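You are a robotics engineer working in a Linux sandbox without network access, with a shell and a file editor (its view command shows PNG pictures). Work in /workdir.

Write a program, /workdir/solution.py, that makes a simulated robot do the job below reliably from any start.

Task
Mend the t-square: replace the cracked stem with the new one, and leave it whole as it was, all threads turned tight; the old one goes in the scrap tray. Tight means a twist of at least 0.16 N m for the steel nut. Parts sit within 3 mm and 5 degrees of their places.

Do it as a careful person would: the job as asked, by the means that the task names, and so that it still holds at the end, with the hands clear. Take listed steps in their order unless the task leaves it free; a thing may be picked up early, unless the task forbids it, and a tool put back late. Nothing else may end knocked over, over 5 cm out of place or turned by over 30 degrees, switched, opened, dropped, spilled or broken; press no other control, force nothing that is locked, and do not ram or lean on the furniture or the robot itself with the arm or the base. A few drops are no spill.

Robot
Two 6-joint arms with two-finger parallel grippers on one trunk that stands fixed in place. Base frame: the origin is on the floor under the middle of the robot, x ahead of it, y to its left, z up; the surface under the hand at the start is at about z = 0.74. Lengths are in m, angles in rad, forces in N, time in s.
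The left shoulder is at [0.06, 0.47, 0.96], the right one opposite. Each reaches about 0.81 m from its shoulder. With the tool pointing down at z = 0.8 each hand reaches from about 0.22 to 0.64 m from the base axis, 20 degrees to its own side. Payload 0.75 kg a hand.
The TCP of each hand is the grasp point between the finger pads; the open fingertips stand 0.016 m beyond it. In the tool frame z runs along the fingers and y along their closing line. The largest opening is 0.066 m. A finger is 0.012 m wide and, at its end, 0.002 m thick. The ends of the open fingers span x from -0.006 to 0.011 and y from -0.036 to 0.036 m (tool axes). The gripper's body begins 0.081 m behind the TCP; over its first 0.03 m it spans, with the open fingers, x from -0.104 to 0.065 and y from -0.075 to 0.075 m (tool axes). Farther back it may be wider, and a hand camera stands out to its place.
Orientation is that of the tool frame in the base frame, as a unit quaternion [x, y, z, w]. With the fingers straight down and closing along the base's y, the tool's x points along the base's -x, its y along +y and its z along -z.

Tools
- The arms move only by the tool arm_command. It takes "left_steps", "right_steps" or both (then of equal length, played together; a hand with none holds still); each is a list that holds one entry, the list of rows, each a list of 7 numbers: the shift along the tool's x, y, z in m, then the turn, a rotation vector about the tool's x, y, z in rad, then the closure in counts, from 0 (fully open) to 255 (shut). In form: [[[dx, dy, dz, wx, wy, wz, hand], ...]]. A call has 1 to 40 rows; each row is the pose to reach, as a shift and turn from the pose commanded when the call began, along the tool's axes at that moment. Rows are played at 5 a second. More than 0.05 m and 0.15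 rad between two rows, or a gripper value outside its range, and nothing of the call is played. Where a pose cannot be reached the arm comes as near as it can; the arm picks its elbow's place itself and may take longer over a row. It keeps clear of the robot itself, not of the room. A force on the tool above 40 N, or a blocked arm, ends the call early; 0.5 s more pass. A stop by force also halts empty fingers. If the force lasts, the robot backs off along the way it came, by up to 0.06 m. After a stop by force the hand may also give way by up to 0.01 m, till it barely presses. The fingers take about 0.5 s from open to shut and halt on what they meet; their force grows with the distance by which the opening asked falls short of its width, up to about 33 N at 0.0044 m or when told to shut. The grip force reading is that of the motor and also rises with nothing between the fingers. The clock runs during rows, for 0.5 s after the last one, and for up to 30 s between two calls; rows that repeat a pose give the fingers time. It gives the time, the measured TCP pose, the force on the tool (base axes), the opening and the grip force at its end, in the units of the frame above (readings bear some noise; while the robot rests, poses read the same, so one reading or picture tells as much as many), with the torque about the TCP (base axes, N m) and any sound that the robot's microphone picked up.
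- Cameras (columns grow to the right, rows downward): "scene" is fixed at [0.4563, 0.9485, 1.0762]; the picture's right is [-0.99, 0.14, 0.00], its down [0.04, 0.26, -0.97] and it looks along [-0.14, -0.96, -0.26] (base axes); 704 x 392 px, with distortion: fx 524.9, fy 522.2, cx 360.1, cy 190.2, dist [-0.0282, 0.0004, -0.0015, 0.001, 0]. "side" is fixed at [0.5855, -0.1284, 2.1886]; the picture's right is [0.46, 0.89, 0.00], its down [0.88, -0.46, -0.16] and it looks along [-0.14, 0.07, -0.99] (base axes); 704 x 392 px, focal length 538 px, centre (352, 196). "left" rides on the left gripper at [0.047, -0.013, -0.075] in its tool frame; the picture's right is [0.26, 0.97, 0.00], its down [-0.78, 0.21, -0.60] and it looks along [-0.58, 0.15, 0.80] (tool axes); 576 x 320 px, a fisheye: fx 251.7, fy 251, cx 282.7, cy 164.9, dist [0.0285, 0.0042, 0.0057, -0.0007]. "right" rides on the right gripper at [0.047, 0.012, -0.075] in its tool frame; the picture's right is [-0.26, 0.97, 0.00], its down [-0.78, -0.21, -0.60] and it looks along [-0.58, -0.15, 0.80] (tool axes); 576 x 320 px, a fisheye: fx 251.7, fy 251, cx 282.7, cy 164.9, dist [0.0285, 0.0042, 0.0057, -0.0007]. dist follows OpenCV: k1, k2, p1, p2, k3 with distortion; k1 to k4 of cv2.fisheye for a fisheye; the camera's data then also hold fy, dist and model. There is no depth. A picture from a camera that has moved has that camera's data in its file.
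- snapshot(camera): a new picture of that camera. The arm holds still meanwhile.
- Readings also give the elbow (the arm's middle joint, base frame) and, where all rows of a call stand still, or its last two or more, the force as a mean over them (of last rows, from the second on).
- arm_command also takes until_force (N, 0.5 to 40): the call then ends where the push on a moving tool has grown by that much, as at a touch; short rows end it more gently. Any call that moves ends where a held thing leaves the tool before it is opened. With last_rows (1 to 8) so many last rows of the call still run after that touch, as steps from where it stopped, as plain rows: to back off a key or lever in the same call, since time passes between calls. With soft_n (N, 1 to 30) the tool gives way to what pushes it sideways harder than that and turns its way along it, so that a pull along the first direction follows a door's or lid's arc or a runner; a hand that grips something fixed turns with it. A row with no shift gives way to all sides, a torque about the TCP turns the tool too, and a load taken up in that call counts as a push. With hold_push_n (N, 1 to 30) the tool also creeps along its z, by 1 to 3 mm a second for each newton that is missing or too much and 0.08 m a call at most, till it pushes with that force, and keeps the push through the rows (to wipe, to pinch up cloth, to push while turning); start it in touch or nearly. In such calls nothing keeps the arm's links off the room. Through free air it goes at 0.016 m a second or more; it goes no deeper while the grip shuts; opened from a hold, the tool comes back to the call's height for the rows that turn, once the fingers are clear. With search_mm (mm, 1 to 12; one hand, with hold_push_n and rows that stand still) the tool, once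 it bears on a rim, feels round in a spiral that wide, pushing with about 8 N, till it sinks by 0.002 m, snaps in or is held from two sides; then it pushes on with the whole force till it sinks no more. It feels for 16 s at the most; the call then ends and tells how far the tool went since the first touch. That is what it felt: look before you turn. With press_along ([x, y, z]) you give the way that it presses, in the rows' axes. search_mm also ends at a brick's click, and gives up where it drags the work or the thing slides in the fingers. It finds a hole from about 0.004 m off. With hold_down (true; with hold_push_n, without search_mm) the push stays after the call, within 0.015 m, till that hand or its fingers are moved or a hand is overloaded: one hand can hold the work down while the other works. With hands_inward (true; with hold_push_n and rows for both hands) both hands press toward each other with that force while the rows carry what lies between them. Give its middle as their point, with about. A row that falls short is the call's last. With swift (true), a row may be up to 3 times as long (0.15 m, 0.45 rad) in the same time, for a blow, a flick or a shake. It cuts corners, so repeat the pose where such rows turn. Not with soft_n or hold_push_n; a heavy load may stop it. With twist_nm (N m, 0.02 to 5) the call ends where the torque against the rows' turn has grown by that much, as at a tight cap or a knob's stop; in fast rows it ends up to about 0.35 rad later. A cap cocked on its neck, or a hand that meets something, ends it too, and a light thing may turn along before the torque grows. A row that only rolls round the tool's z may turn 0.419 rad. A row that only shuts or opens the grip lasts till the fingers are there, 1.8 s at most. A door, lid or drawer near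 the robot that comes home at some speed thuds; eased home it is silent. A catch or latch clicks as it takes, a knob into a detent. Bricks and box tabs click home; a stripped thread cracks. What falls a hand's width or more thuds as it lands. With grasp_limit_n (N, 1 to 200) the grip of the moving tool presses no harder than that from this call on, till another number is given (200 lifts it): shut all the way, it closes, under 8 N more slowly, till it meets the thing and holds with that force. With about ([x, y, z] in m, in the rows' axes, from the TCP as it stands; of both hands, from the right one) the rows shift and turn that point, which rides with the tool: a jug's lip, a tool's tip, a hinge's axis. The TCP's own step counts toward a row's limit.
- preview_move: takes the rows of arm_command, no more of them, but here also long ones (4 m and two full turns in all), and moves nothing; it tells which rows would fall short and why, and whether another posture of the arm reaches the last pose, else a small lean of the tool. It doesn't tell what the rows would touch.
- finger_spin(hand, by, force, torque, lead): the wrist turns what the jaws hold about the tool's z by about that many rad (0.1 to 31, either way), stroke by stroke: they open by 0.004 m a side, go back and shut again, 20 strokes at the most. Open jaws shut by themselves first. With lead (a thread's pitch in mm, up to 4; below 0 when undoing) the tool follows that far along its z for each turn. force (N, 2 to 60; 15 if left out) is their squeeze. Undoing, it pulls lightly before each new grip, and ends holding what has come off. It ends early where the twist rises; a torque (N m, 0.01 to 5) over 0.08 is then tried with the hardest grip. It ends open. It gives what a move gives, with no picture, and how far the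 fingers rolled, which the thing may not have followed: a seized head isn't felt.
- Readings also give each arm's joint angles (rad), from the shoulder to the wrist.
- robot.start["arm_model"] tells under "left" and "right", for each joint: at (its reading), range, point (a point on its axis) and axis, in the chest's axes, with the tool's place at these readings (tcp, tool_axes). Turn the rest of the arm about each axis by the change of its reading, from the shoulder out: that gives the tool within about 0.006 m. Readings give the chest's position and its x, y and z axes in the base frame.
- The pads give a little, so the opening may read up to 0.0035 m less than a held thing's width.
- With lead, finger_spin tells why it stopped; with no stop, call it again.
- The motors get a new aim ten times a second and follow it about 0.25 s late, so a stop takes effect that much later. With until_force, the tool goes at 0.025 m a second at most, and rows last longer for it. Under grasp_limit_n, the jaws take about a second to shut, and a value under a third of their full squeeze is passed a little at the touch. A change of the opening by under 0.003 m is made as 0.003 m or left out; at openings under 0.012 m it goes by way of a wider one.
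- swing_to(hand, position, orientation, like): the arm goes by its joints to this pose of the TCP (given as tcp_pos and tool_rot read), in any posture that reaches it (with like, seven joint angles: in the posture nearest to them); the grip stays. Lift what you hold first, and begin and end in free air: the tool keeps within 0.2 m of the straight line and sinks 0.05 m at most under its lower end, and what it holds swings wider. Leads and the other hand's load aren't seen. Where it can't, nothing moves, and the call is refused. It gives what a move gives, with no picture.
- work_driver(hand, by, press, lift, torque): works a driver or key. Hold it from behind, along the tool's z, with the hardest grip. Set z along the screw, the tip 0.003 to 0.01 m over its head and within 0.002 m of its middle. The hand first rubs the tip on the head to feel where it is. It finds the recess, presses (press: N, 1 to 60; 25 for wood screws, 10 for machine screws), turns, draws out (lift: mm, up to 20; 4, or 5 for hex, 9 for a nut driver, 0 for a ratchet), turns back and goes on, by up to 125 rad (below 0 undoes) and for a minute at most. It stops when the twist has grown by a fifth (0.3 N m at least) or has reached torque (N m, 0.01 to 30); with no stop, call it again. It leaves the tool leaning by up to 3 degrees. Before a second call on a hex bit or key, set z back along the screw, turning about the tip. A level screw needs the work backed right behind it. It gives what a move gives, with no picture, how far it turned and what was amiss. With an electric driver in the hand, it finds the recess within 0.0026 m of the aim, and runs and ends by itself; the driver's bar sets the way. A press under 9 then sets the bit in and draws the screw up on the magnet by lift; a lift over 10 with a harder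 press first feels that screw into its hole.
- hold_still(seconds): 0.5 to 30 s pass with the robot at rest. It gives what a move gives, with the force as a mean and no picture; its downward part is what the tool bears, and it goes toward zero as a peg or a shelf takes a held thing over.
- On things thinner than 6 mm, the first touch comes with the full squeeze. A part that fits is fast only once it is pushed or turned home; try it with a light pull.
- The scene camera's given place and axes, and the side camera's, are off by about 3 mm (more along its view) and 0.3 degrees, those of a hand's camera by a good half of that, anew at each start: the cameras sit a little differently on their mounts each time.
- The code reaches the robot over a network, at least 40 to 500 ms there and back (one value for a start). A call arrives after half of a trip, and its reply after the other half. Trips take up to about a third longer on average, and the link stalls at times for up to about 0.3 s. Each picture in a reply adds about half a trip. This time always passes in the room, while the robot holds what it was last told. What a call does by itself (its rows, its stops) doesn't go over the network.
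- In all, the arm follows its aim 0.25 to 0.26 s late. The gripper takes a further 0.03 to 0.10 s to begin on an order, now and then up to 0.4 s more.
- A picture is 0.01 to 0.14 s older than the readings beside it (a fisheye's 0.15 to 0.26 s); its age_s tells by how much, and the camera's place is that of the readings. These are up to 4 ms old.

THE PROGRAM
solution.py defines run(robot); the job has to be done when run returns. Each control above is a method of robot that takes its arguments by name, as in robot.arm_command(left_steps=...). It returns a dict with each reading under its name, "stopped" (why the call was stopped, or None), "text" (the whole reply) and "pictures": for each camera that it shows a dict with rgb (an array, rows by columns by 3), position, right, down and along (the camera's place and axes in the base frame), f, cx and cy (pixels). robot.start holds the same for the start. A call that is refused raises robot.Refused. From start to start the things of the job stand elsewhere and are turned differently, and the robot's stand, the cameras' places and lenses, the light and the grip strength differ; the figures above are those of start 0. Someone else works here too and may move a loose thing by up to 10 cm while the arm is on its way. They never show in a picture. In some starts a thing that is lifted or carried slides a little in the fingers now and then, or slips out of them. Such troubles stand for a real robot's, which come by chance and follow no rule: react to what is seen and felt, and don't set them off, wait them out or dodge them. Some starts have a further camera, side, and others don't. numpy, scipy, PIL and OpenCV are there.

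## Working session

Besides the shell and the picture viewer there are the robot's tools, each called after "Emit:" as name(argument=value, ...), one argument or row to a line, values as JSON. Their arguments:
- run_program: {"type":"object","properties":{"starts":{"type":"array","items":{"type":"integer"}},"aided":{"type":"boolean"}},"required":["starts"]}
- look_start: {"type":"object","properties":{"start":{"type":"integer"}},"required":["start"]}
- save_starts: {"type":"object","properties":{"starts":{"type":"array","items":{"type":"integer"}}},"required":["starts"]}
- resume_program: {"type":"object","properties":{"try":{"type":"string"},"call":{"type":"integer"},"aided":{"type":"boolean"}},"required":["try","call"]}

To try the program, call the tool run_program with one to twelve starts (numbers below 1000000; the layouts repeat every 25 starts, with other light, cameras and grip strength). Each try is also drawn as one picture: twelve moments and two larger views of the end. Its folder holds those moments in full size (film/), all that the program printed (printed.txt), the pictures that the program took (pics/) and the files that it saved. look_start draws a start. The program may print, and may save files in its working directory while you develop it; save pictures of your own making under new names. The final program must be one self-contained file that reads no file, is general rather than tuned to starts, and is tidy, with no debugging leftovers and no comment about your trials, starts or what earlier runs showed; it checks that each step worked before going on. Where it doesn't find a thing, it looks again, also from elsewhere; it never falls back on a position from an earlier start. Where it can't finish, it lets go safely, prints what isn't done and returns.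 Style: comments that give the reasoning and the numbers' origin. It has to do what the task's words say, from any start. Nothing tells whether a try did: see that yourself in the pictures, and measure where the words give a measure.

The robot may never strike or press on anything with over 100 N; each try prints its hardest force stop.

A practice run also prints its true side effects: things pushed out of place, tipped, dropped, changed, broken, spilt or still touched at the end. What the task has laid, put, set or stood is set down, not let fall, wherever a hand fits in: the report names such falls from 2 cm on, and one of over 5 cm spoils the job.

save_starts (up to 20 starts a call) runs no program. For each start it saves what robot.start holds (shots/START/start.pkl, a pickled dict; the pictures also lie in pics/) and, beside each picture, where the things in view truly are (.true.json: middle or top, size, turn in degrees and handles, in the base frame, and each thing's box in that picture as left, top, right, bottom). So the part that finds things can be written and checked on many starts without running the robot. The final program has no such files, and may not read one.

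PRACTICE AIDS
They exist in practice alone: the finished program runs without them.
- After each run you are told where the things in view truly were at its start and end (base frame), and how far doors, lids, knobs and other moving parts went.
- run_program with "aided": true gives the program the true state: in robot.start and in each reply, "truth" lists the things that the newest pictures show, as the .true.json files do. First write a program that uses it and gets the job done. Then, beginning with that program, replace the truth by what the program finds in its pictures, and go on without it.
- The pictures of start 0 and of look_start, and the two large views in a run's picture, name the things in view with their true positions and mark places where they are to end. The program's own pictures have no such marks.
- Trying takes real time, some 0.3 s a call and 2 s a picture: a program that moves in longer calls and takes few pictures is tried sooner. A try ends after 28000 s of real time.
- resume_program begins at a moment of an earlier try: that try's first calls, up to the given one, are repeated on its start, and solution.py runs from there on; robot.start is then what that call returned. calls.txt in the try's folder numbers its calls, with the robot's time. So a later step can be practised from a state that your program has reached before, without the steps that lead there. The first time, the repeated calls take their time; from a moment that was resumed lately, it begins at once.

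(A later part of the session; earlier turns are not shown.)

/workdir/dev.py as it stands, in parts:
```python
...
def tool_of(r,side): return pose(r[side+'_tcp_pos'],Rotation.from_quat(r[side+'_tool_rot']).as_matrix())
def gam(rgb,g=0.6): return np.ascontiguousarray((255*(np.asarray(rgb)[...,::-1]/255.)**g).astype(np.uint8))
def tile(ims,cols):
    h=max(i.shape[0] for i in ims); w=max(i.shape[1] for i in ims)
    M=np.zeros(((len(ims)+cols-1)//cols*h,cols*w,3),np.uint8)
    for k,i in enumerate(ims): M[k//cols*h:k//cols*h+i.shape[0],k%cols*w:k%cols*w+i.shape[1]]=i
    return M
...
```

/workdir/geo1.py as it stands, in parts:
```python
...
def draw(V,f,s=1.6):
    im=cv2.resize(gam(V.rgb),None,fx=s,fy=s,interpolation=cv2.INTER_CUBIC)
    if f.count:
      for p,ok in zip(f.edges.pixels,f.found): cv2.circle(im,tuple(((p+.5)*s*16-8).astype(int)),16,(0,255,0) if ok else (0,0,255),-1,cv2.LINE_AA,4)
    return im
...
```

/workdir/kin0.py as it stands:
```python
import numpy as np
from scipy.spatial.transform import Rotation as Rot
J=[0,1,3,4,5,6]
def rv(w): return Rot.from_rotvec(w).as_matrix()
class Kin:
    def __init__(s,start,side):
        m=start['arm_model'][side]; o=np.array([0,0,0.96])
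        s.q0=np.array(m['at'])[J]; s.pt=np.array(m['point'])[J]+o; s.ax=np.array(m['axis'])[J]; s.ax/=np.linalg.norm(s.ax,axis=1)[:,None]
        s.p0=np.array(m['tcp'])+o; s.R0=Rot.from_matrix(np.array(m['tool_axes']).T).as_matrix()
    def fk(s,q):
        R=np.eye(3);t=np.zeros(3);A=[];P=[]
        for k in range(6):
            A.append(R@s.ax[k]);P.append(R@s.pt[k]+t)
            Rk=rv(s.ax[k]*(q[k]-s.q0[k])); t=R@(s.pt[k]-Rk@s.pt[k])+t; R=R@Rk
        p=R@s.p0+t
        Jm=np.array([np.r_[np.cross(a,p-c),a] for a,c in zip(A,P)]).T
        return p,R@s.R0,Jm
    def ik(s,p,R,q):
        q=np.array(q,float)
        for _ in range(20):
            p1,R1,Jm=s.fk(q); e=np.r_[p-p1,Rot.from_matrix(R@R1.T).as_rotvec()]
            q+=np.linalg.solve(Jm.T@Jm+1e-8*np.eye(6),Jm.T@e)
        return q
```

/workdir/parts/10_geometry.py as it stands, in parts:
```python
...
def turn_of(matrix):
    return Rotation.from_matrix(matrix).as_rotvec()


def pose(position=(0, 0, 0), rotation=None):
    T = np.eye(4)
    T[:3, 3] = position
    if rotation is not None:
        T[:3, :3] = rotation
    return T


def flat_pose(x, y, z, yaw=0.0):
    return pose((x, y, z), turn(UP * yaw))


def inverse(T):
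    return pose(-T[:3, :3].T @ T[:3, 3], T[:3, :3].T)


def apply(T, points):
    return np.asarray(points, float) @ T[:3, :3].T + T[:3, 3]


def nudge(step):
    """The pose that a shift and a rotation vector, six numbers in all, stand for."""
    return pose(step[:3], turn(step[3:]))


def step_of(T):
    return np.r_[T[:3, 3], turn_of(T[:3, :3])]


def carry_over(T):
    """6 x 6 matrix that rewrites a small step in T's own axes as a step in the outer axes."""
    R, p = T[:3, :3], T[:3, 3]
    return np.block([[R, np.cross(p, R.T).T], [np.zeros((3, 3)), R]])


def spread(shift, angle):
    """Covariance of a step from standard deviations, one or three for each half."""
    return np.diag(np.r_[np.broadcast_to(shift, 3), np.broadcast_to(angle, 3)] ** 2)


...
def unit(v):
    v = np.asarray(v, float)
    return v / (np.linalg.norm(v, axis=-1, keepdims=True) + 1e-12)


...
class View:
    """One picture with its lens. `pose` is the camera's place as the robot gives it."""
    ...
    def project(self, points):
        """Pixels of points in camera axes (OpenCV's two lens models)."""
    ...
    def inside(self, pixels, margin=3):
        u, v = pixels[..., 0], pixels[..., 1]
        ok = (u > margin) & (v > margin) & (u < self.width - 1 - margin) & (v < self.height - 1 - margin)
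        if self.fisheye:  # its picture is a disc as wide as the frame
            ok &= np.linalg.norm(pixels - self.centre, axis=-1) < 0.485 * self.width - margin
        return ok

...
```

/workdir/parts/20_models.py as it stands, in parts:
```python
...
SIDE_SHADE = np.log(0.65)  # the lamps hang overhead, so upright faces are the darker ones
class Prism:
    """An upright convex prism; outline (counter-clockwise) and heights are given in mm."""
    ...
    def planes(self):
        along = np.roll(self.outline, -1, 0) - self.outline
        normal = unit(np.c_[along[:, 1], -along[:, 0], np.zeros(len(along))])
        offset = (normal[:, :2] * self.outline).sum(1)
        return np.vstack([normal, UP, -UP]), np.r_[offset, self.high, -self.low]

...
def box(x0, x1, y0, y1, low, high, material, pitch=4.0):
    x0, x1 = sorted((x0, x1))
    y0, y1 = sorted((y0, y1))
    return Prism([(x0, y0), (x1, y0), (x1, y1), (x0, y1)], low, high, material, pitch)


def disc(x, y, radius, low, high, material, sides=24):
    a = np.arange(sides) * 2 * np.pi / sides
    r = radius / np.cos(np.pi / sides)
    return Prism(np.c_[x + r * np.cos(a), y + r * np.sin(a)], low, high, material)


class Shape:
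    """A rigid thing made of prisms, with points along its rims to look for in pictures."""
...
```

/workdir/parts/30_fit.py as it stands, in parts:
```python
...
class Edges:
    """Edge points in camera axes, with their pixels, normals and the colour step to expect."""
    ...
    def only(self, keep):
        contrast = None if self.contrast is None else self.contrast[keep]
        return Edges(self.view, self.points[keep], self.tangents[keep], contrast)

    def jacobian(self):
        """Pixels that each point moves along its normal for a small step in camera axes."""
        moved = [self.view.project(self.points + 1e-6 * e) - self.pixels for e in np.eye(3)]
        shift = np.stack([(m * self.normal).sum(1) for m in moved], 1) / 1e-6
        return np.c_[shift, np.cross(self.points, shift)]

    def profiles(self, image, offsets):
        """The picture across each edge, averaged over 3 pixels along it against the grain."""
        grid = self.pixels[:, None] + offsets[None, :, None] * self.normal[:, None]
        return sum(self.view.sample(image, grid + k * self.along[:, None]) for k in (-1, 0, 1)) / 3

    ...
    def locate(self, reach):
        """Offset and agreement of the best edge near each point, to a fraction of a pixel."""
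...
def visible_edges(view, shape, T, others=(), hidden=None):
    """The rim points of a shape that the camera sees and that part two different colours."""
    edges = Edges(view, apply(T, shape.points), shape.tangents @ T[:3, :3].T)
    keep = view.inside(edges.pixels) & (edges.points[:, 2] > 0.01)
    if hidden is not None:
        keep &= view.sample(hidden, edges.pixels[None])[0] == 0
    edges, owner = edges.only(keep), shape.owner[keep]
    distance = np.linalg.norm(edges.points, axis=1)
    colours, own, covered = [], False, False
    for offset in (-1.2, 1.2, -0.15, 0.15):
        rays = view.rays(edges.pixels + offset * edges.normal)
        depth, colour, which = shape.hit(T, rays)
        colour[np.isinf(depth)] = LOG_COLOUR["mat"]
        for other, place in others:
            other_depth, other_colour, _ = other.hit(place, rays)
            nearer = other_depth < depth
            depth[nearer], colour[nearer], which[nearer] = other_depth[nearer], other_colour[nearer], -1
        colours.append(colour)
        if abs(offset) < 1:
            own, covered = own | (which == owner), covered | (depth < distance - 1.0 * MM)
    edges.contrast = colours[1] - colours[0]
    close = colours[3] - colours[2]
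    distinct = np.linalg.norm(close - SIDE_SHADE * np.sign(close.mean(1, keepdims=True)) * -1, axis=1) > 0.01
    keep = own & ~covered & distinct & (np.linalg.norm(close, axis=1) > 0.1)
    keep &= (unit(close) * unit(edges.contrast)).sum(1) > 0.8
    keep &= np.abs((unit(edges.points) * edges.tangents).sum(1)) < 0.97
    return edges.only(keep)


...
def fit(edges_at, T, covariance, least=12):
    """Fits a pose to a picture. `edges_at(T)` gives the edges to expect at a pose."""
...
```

```bash
cd /workdir; cat > fing.py <<'E'
from geo1 import *
# lines: (end a, end b, count); params
def lines(p):
    return [((p[0],p[1],14),(p[2],p[3],-48),20),((p[4],p[5],15),(p[6],p[7],-18),14),((6,p[8],p[9]),(-2,p[8],p[10]),5),((p[11],13,-43),(p[12],22,-43),5)]
def fpts(p,w):
    P=[];Tn=[]
    for sg in (1,-1):
        for a,b,n in lines(p):
            a=np.array(a,float);b=np.array(b,float)
            for t in np.linspace(0,1,n): P.append(((a+t*(b-a))*MM+[0,w/2,0])*[1,sg,1]); Tn.append(unit(b-a)*[1,sg,1])
    return np.array(P),np.array(Tn)
def fedges(V,p,w,T):
    P,Tn=fpts(p,w); e=Edges(V,apply(T,P),Tn@T[:3,:3].T); keep=V.inside(e.pixels,8)
    v=e.profiles(V.log,np.array([-5.,-4,4,5])); e.contrast=(v[:,2:].mean(1)-v[:,:2].mean(1))
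    # outside direction
    sg=np.sign(P[:,1]); ctr=V.project(apply(T,np.c_[np.interp(P[:,2],[-.05,.015],[.008,.002]),sg*(w/2+np.interp(P[:,2],[-.05,.015],[.014,.002])),np.minimum(P[:,2],.01)-.003]))
    out=np.sign(((e.pixels-ctr)*e.normal).sum(1))
    keep&=e.contrast.mean(1)*out>0.35
    return e.only(keep),keep
p=np.array([-4,0,-19,0,7.5,1,14,17,0,17.5,18.5,25,25.])
groups=[]
L=pickle.load(open('runs/004_start1/log.pkl','rb')); F=[r for r in L if r['tag']=='fingers']
for h,rs in (('right',F[:4]),('left',F[4:])):
    Vs=[(View(r['pictures'][h]),r['state'][h+'_gripper_width']) for r in rs[:3]]
    groups.append(dict(h=h,Vs=Vs,T0=inverse(Vs[0][0].pose)@tool_of(rs[0]['state'],h),wt=5))
for s in range(40):
    d=pickle.load(open(f'shots/{s}/start.pkl','rb'))
    for h in ('left','right'):
        V=View(d['pictures'][h]); groups.append(dict(h=h,Vs=[(V,.066)],T0=inverse(V.pose)@tool_of(d,h),wt=1))
for g in groups: g['T']=g['T0']
prior=np.linalg.inv(spread(1.2*MM,.2*DEG))
for it in range(14):
    reach=[9,9,7,6,5,4,3,3,2,2,2,2,2,2][it]
    n=len(p);H=np.eye(n)/9;gr=np.zeros(n);rms=[]
    for g in groups:
        Js=[];Jp=[];O=[];W=[]
        for V,w in g['Vs']:
            e,keep=fedges(V,p,w,g['T'])
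            if keep.sum()<5: continue
            off,ag=e.locate(reach);J=e.jacobian()
            D=np.stack([(fpts(p+1e-4*x,w)[0]-fpts(p,w)[0])/1e-4 for x in np.eye(n)],-1)[keep]
            Js.append(J);Jp.append(np.einsum('ni,ij,njk->nk',J[:,:3],g['T'][:3,:3],D));O.append(off);W.append(g['wt']*ag**2/(1+(off/(.4*reach))**2)**2)
        if not Js: continue
        J,Jp,off,w=map(np.concatenate,(Js,Jp,O,W)); rms.append(np.sqrt((w*off**2).sum()/w.sum()))
        Hcc=J.T@(w[:,None]*J)+prior;gc=J.T@(w*off)-prior@step_of(g['T']@inverse(g['T0']));Hcp=J.T@(w[:,None]*Jp)
        H+=Jp.T@(w[:,None]*Jp)-Hcp.T@np.linalg.solve(Hcc,Hcp);gr+=Jp.T@(w*off)-Hcp.T@np.linalg.solve(Hcc,gc);g['s']=(Hcc,gc,Hcp)
    st=np.linalg.solve(H,gr);p=p+st
    for g in groups:
        if 's' in g: Hcc,gc,Hcp=g['s'];g['T']=nudge(np.linalg.solve(Hcc,gc-Hcp@st))@g['T']
    print(it,np.mean(rms).round(2),rms[0].round(2),rms[1].round(2),p)
print(np.sqrt(np.diag(np.linalg.inv(H))))
for h in ('left','right'):
    E=np.array([np.r_[inverse(g['T'])[:3,3]*1e3,inverse(g['T0'])[:3,3]*1e3,step_of(g['T']@inverse(g['T0']))[3:]/DEG] for g in groups if g['h']==h])
    print(h,E.mean(0),E.std(0),(E[:,:3]-E[:,3:6]).std(0),E[0])
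ims=[]
for g in groups[:2]:
    for V,w in g['Vs'][::2]:
        e,_=fedges(V,p,w,g['T']);f=Fit(g['T'],count=1);f.edges=e;f.found=np.abs(e.locate(2)[0])<.5;ims.append(draw(V,f,1.3))
cv2.imwrite('v/a.png',tile(ims,2))
E
python3 fing.py
```

```text
0 2.07 2.03 1.4 [ -3.02   0.02 -22.95   3.69   7.64   3.62  14.13  18.31  -0.04  17.56  17.71  24.66  24.98]
1 1.4 1.33 0.87 [ -2.9    0.13 -24.96   5.86   7.9    3.87  14.33  18.63  -0.21  16.95  16.83  24.53  25.04]
2 0.67 0.77 0.52 [ -3.05   0.33 -25.61   6.5    7.97   4.19  14.49  18.57   0.01  17.34  16.97  24.51  25.06]
3 0.46 0.83 0.28 [ -3.04   0.41 -25.61   6.6    8.18   3.68  14.78  17.8    0.1   17.34  17.    24.44  25.03]
4 0.33 0.69 0.23 [ -2.9    0.37 -25.38   6.55   8.29   3.37  14.92  17.42   0.05  17.06  16.75  24.36  25.  ]
5 0.26 0.23 0.17 [ -2.77   0.32 -25.15   6.46   8.33   3.29  14.94  17.41   0.01  16.91  16.51  24.3   25.01]
6 0.21 0.14 0.15 [ -2.71   0.31 -25.1    6.46   8.35   3.25  14.97  17.37   0.01  16.88  16.38  24.27  25.01]
7 0.2 0.14 0.15 [ -2.68   0.31 -25.07   6.46   8.36   3.25  14.99  17.35   0.01  16.89  16.31  24.26  25.01]
8 0.17 0.13 0.15 [ -2.67   0.31 -25.05   6.45   8.37   3.25  15.    17.33   0.01  16.88  16.3   24.25  25.01]
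9 0.17 0.13 0.15 [ -2.66   0.3  -25.05   6.45   8.38   3.24  15.    17.33   0.01  16.87  16.29  24.25  25.02]
10 0.17 0.13 0.15 [ -2.65   0.3  -25.04   6.45   8.38   3.24  15.01  17.33   0.01  16.87  16.29  24.25  25.02]
11 0.17 0.13 0.15 [ -2.65   0.3  -25.04   6.45   8.39   3.23  15.01  17.32   0.01  16.87  16.29  24.25  25.02]
12 0.17 0.13 0.15 [ -2.64   0.3  -25.03   6.45   8.39   3.23  15.02  17.32   0.01  16.87  16.28  24.25  25.03]
13 0.17 0.14 0.15 [ -2.64   0.3  -25.02   6.45   8.4    3.23  15.02  17.31   0.02  16.87  16.28  24.26  25.03]
[0.19 0.06 0.19 0.06 0.17 0.3  0.15 0.23 0.05 0.22 0.23 0.17 0.17]
left [ 47.13 -12.29 -74.97  47.24 -12.51 -75.03   0.    -0.06   0.01] [1.2  0.75 1.38 0.51 0.53 0.19 0.07 0.06 0.09] [1.2  0.85 1.38] [ 47.97 -12.11 -76.31  46.8  -12.06 -75.16  -0.11  -0.2    0.03]
right [ 47.05  12.53 -74.79  46.94  12.48 -74.82   0.01   0.     0.01] [1.16 1.   1.76 0.78 0.91 0.24 0.07 0.06 0.1 ] [1.46 1.35 1.79] [ 47.05  14.22 -74.93  47.44  11.22 -74.78   0.02   0.13  -0.06]
```

```bash
cd /workdir; cat >> parts/20_models.py <<'E'


def pair(make):
    return make(1) + make(-1)


def hole(x, y, radius, top):
    return disc(x, y, radius, top - 0.1, top + 0.02, "hole", 12)


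def rounded_bar(radius, reach, low, high, material):
    a = np.linspace(0, np.pi, 9)
    end = np.c_[radius * np.cos(a), reach + radius * np.sin(a)]
    return Prism(np.vstack([end, -end]), low, high, material)


# The parts' sizes in mm, measured in close pictures. The jig's frame has its origin on the mat
# under the middle of the two studs, x along the stem toward its tail, z up. Stem, strip and nut
# have theirs in their lower faces, at the middle of their holes.
STUD_Y, STUD_TOP, PLATE_TOP = 32 * MM, 51 * MM, 14 * MM
STEM_SEAT, STRIP_SEAT, NUT_SEAT = 28 * MM, 33 * MM, 41 * MM
STEM_WIDTH, STRIP_WIDTH, NUT_WIDTH = 44 * MM, 24 * MM, 23 * MM
STEM_HEIGHT, STRIP_HEIGHT, NUT_HEIGHT = 5 * MM, 8 * MM, 13 * MM
JIG = Shape(
    [box(-35, 315, -90, 90, 0, 14, "plate"), box(-18, 18, -75, 75, 14, 27.3, "walnut"),
     box(245, 265, -30, 30, 14, 28, "block")]
    + pair(lambda s: [box(-14, 14, s * 75.5, s * 84, 14, 22, "block"),
                      box(18.4, 27, s * 44, s * 72, 14, 22, "block"),
                      box(-27, -18.4, s * 44, s * 72, 14, 22, "block"),
                      disc(0, s * 32, 2.5, 28, 51, "brass", 12)]))
STEM = Shape(
    [Prism([(-18, -46), (18, -46), (36, -22), (36, 22), (18, 46), (-18, 46)], 0, 5, "maple"),
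     box(36, 286, -19.2, 19.2, 0, 5, "maple"), hole(268, 0, 3.5, 5)]
    + pair(lambda s: [box(36, 281, s * 19.2, s * 22, 0, 5, "ebony"), hole(0, s * 32, 3.2, 5)]))
STRIP = Shape([rounded_bar(12, 35, 0, 8, "strip")])
NUT = Shape([disc(0, 0, 11.5, 0, 13, "steel"), hole(0, 0, 3.3, 13)])

# Straight stretches of the +y finger's outline in the tool frame, shut (mm): two ends, a point
# inside the finger, and how many points to look at. Triangulated from the jaws' known travel.
FINGER_LINES = [((-2.64, 0.3, 14), (-25.02, 6.45, -48), (8, 4, -20), 20),
                ((8.4, 3.23, 15), (15.02, 17.31, -18), (3, 3, 0), 14),
                ((6, 0, 16.87), (-2, 0, 16.28), (3, 2, 10), 5),
                ((24.26, 13, -43), (25.03, 22, -43), (20, 17, -50), 5)]
# Corners of a finger's blade and of its knuckle, for the part of the picture that they hide.
FINGER_HULLS = [[(8.4, 0, 17), (8.4, 3.3, 17), (-2.6, 0, 16.5), (-25, 6, -48), (19, 26, -38),
                 (-15, 27, -55), (19, 5, -38)],
                [(-25, 6, -48), (0, 5, -75), (17, 27, -75), (25, 27, -53), (25, 26, -42),
                 (25, 7, -45), (19, 26, -38), (-15, 27, -55)]]
TIP = 16 * MM  # the fingertips stand this far beyond the TCP
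E
cat >> parts/30_fit.py <<'E'


def finger_points(points, side, opening):
    return (np.array(points, float) * MM + [0, opening / 2, 0]) * [1, side, 1]


def finger_edges(view, tool, opening):
    """The fingers' outline, where something clearly lighter lies behind it."""
    points, tangents, within = [], [], []
    for side in (1, -1):
        for a, b, inner, count in FINGER_LINES:
            a, b, inner = finger_points([a, b, inner], side, opening)
            points += list(np.linspace(a, b, count))
            tangents += [unit(b - a)] * count
            within += [inner] * count
    edges = Edges(view, apply(tool, points), np.array(tangents) @ tool[:3, :3].T)
    values = edges.profiles(view.log, np.array([-7.0, -6, 6, 7]))
    edges.contrast = values[:, 2:].mean(1) - values[:, :2].mean(1)
    outward = np.sign(((edges.pixels - view.project(apply(tool, within))) * edges.normal).sum(1))
    return edges.only(view.inside(edges.pixels, 8) & (edges.contrast.mean(1) * outward > 0.35))


def finger_mask(view, tool, opening):
    mask = np.zeros((view.height, view.width), np.uint8)
    for side in (1, -1):
        for hull in FINGER_HULLS:
            corners = apply(tool, finger_points(hull, side, opening))
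            # Straight edges bend in a fisheye, so points between the corners are added.
            cloud = np.vstack([(1 - t) * corners[:, None] + t * corners for t in (0, 0.25, 0.5)])
            outline = cv2.convexHull(view.project(cloud.reshape(-1, 3)).astype(np.int32))
            cv2.fillConvexPoly(mask, outline, 1)
    return cv2.dilate(mask, np.ones((9, 9), np.uint8)).astype(np.float32)


class Group(Shape):
    """Several shapes that lie together, each at its own pose."""

    def __init__(self, members):
        self.prisms, self.planes, points, tangents, owner = [], [], [], [], []
        for shape, T in members:
            owner.append(shape.owner + len(self.prisms))
            self.prisms += shape.prisms
            for normal, offset in shape.planes:
                normal = normal @ T[:3, :3].T
                self.planes.append((normal, offset + normal @ T[:3, 3]))
            points.append(apply(T, shape.points))
            tangents.append(shape.tangents @ T[:3, :3].T)
        self.points, self.tangents = np.vstack(points), np.vstack(tangents)
        self.owner = np.concatenate(owner)
E
python3 - <<'E'
s=open('/workdir/parts/30_fit.py').read()
s=s.replace('''    distinct = np.linalg.norm(close - SIDE_SHADE * np.sign(close.mean(1, keepdims=True)) * -1, axis=1) > 0.01
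''','''    # The fold between two faces of one material may be lit either way, so it is left out.
    distinct = np.abs(np.abs(close) + SIDE_SHADE).max(1) > 0.001
''')
open('/workdir/parts/30_fit.py','w').write(s)
E
cat >> dev.py <<'E'
def draw(V,fs,s=1.6):
    im=cv2.resize(gam(V.rgb),None,fx=s,fy=s,interpolation=cv2.INTER_CUBIC)
    for f in (fs if isinstance(fs,list) else [fs]):
      if f.count:
        for p,ok in zip(f.edges.pixels,f.found): cv2.circle(im,tuple(((p+.5)*s*16-8).astype(int)),14,(0,255,0) if ok else (0,0,255),-1,cv2.LINE_AA,4)
    return im
E
cat > err1.py <<'E'
from dev import *
from kin0 import Kin,J as JJ
FULL=Group([(JIG,pose()),(STEM,pose((0,0,STEM_SEAT))),(STRIP,pose((0,0,STRIP_SEAT))),(NUT,pose((0,STUD_Y,NUT_SEAT))),(NUT,pose((0,-STUD_Y,NUT_SEAT)))])
for run,s,TJ in (('004_start1',1,flat_pose(.408,.208,.74,-97.5*DEG)),('003_start5',5,flat_pose(.481,.177,.74,-88.3*DEG))):
    L=pickle.load(open(f'runs/{run}/log.pkl','rb')); K=Kin(pickle.load(open(f'shots/{s}/start.pkl','rb')),'left')
    pics=[];last=None
    for r in L:
        if 'left_tcp_pos' in r: last=r
        if 'left' in r['pictures']: pics.append((View(r['pictures']['left']),last))
    V,r=pics[0]; C=inverse(V.pose)@tool_of(r,'left'); C0=C; P=spread(1.5*MM,.12*DEG)
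    for V,r in pics:
        f=fit(lambda T:finger_edges(V,T,r['left_gripper_width']),C,P)
        if f.support>.7: C=f.T;P=f.covariance
        print('%.2f'%f.support,inverse(C)[:3,3]*1e3,end=';')
    print()
    rows=[]
    for V,r in pics:
        if r.get('tag')=='' and s==1 and r['left_tcp_pos'][1]>.5: continue
        tool=V.pose@C0; hid=finger_mask(V,C,r['left_gripper_width']); A=carry_over(C)
        f=fit(lambda T:visible_edges(V,FULL,T,hidden=hid),C@inverse(tool)@TJ,A@spread(6*MM,2.5*DEG)@A.T)
        true=TJ@inverse(f.T)@C; q=np.array(r['left_joint angles'])[JJ]
        A=carry_over(inverse(C)); sd=np.sqrt(np.diag(A@f.covariance@A.T))
        print('%.2f %d'%(f.support,f.count),(true[:3,3]-tool[:3,3])*1e3,turn_of(true[:3,:3]@tool[:3,:3].T)/DEG,q,'dq',(K.ik(true[:3,3],true[:3,:3],q)-K.ik(tool[:3,3],tool[:3,:3],q))/DEG,'sd',sd[:3]*1e3,sd[3:]/DEG)
E
python3 err1.py
```

```text
0.99 [ 48.12 -11.87 -76.26];0.99 [ 48.11 -11.9  -76.28];0.98 [ 48.08 -11.92 -76.3 ];0.10 [ 48.08 -11.92 -76.3 ];0.97 [ 48.07 -11.94 -76.31];0.96 [ 48.06 -11.96 -76.32];1.00 [ 48.05 -11.96 -76.3 ];0.99 [ 48.05 -11.97 -76.29];0.91 [ 48.04 -11.98 -76.29];0.90 [ 48.04 -11.99 -76.3 ];0.97 [ 48.03 -11.99 -76.3 ];0.97 [ 48.03 -12.   -76.3 ];0.89 [ 48.03 -12.   -76.3 ];0.97 [ 48.02 -12.01 -76.3 ];0.98 [ 48.02 -12.01 -76.3 ];0.94 [ 48.02 -12.02 -76.3 ];
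0.85 472 [-2.65  5.03  1.92] [-0.92  2.06  1.4 ] [ 0.69  0.21  1.69 -0.01  1.26  0.69] dq [-1.33 -0.42  0.23  2.11  1.21 -0.58] sd [0.84 0.55 0.74] [0.14 0.27 0.07]
0.87 490 [-1.06  5.28  3.15] [-0.29  2.47  1.41] [ 0.86  0.33  1.56 -0.01  1.26  0.86] dq [-1.29 -0.14 -0.4   2.14  1.95 -0.52] sd [0.59 0.89 0.59] [0.19 0.21 0.1 ]
0.77 478 [-0.54  3.49  2.79] [-0.97  2.38  1.86] [ 0.61  0.39  1.72 -0.01  1.03 -0.95] dq [-1.35  0.15 -0.85  2.46  2.13 -0.7 ] sd [0.17 0.38 0.4 ] [0.18 0.09 0.06]
0.80 427 [-0.66  3.95  2.58] [-0.74  2.32  2.11] [ 0.68  0.39  1.82 -0.01  0.92 -0.89] dq [-1.36 -0.02 -0.56  2.49  1.95 -0.71] sd [0.14 0.23 0.32] [0.15 0.08 0.05]
0.70 227 [-1.21  4.47  2.36] [-0.85  2.04  2.01] [ 0.68  0.39  1.83 -0.01  0.91 -0.11] dq [-1.34 -0.27 -0.09  2.41  1.44 -0.77] sd [0.2  0.29 0.31] [0.2  0.15 0.11]
0.71 277 [-1.34  4.92  1.33] [-0.57  1.73  2.07] [ 0.68  0.39  1.83 -0.01  0.92  0.69] dq [-1.17 -0.25  0.11  1.91  1.14 -0.25] sd [0.23 0.23 0.38] [0.15 0.21 0.09]
0.66 146 [-1.96  4.27  2.42] [-0.2   1.99  1.99] [ 0.68  0.39  1.83 -0.01  0.91  1.48] dq [-0.98 -0.15 -0.3   1.74  1.89 -0.03] sd [0.48 0.32 0.37] [0.22 0.38 0.2 ]
0.64 167 [-1.76  3.74  2.59] [-0.12  2.45  2.08] [ 0.68  0.39  1.83 -0.01  0.91  2.26] dq [-1.05  0.12 -0.8   2.02  2.52 -0.18] sd [0.38 0.37 0.3 ] [0.24 0.28 0.15]
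0.70 164 [-1.13  3.63  3.02] [-0.02  2.57  1.77] [ 0.76  0.55  1.55 -0.01  1.03  2.33] dq [-1.    0.25 -1.09  2.03  2.71 -0.24] sd [0.57 0.25 0.31] [0.18 0.29 0.14]
0.85 304 [-0.83  4.47  3.04] [-0.12  2.7   1.58] [ 0.9   0.73  1.22 -0.01  1.19  2.47] dq [-1.07  0.09 -0.76  2.32  2.29 -0.33] sd [0.79 0.24 0.32] [0.16 0.21 0.08]
0.88 347 [-0.36  5.55  2.7 ] [-0.21  2.28  1.51] [ 0.9   0.74  1.21 -0.01  1.19  0.9 ] dq [-1.08 -0.24 -0.08  2.04  1.59 -0.31] sd [0.2  0.51 0.13] [0.13 0.16 0.05]
0.94 280 [0.55 4.76 3.15] [-0.36  2.49  1.61] [ 0.9   0.74  1.21 -0.01  1.19 -0.66] dq [-1.2  -0.03 -0.57  2.31  1.89 -0.43] sd [1.13 0.28 0.33] [0.19 0.22 0.08]
0.46 [ 47.62 -11.6  -74.4 ];0.58 [ 47.62 -11.6  -74.4 ];0.44 [ 47.62 -11.6  -74.4 ];0.52 [ 47.62 -11.6  -74.4 ];1.00 [ 43.28 -10.21 -73.31];0.96 [ 43.24 -10.26 -73.25];0.81 [ 43.24 -10.31 -73.25];0.15 [ 43.24 -10.31 -73.25];
0.77 302 [ 0.19 -1.46 -0.32] [ 3.32 -2.29 -2.3 ] [0.61 0.59 1.16 0.   1.38 0.61] dq [ 1.69  0.26 -0.29 -4.1   0.12  0.14] sd [0.94 0.52 0.84] [0.18 0.41 0.07]
0.79 283 [ 0.3  -1.73 -0.31] [ 3.31 -2.34 -2.78] [0.61 0.65 1.25 0.   1.23 0.61] dq [ 1.7   0.27 -0.33 -4.28  0.11  0.3 ] sd [0.38 0.37 0.51] [0.2  0.27 0.08]
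0.69 190 [ 0.22 -2.08 -0.76] [ 3.13 -2.24 -3.12] [0.61 0.7  1.28 0.   1.15 0.61] dq [ 1.66  0.31 -0.32 -4.21  0.03  0.22] sd [0.23 0.28 0.4 ] [0.22 0.26 0.08]
0.86 488 [ 1.55 -2.85 -0.46] [ 2.91 -2.08 -3.05] [ 0.61  0.7   1.29  0.    1.15 -0.96] dq [ 1.55  0.58 -0.91 -3.91  0.34  0.08] sd [0.11 0.18 0.23] [0.13 0.06 0.04]
0.95 317 [ 0.98 -2.75 -0.8 ] [ 2.73 -2.66 -2.12] [ 0.75  0.96  0.78  0.    1.4  -0.82] dq [ 1.45  0.84 -1.39 -3.87  0.53 -0.03] sd [0.9  0.18 0.28] [0.14 0.15 0.05]
0.92 260 [-0.18 -2.16 -0.91] [ 2.8  -2.86 -1.28] [ 0.8   1.19  0.34 -0.    1.62 -0.41] dq [ 1.49  1.92 -3.56 -4.02  1.7  -0.05] sd [0.67 0.29 0.26] [0.15 0.18 0.08]
0.84 284 [-0.96 -2.23 -1.05] [ 2.93 -2.7  -1.51] [ 0.79  1.18  0.36 -0.    1.6   1.15] dq [ 1.54  2.1  -3.9  -3.99  2.02 -0.24] sd [0.17 0.4  0.27] [0.13 0.13 0.07]
0.69 92 [-0.96 -0.5   0.06] [ 2.09 -2.4  -2.9 ] [ 0.95  0.94  0.87 -0.    1.34  1.32] dq [ 1.24  0.25 -0.43 -3.27  0.51 -0.9 ] sd [1.2  1.43 1.34] [0.26 0.43 0.41]
```

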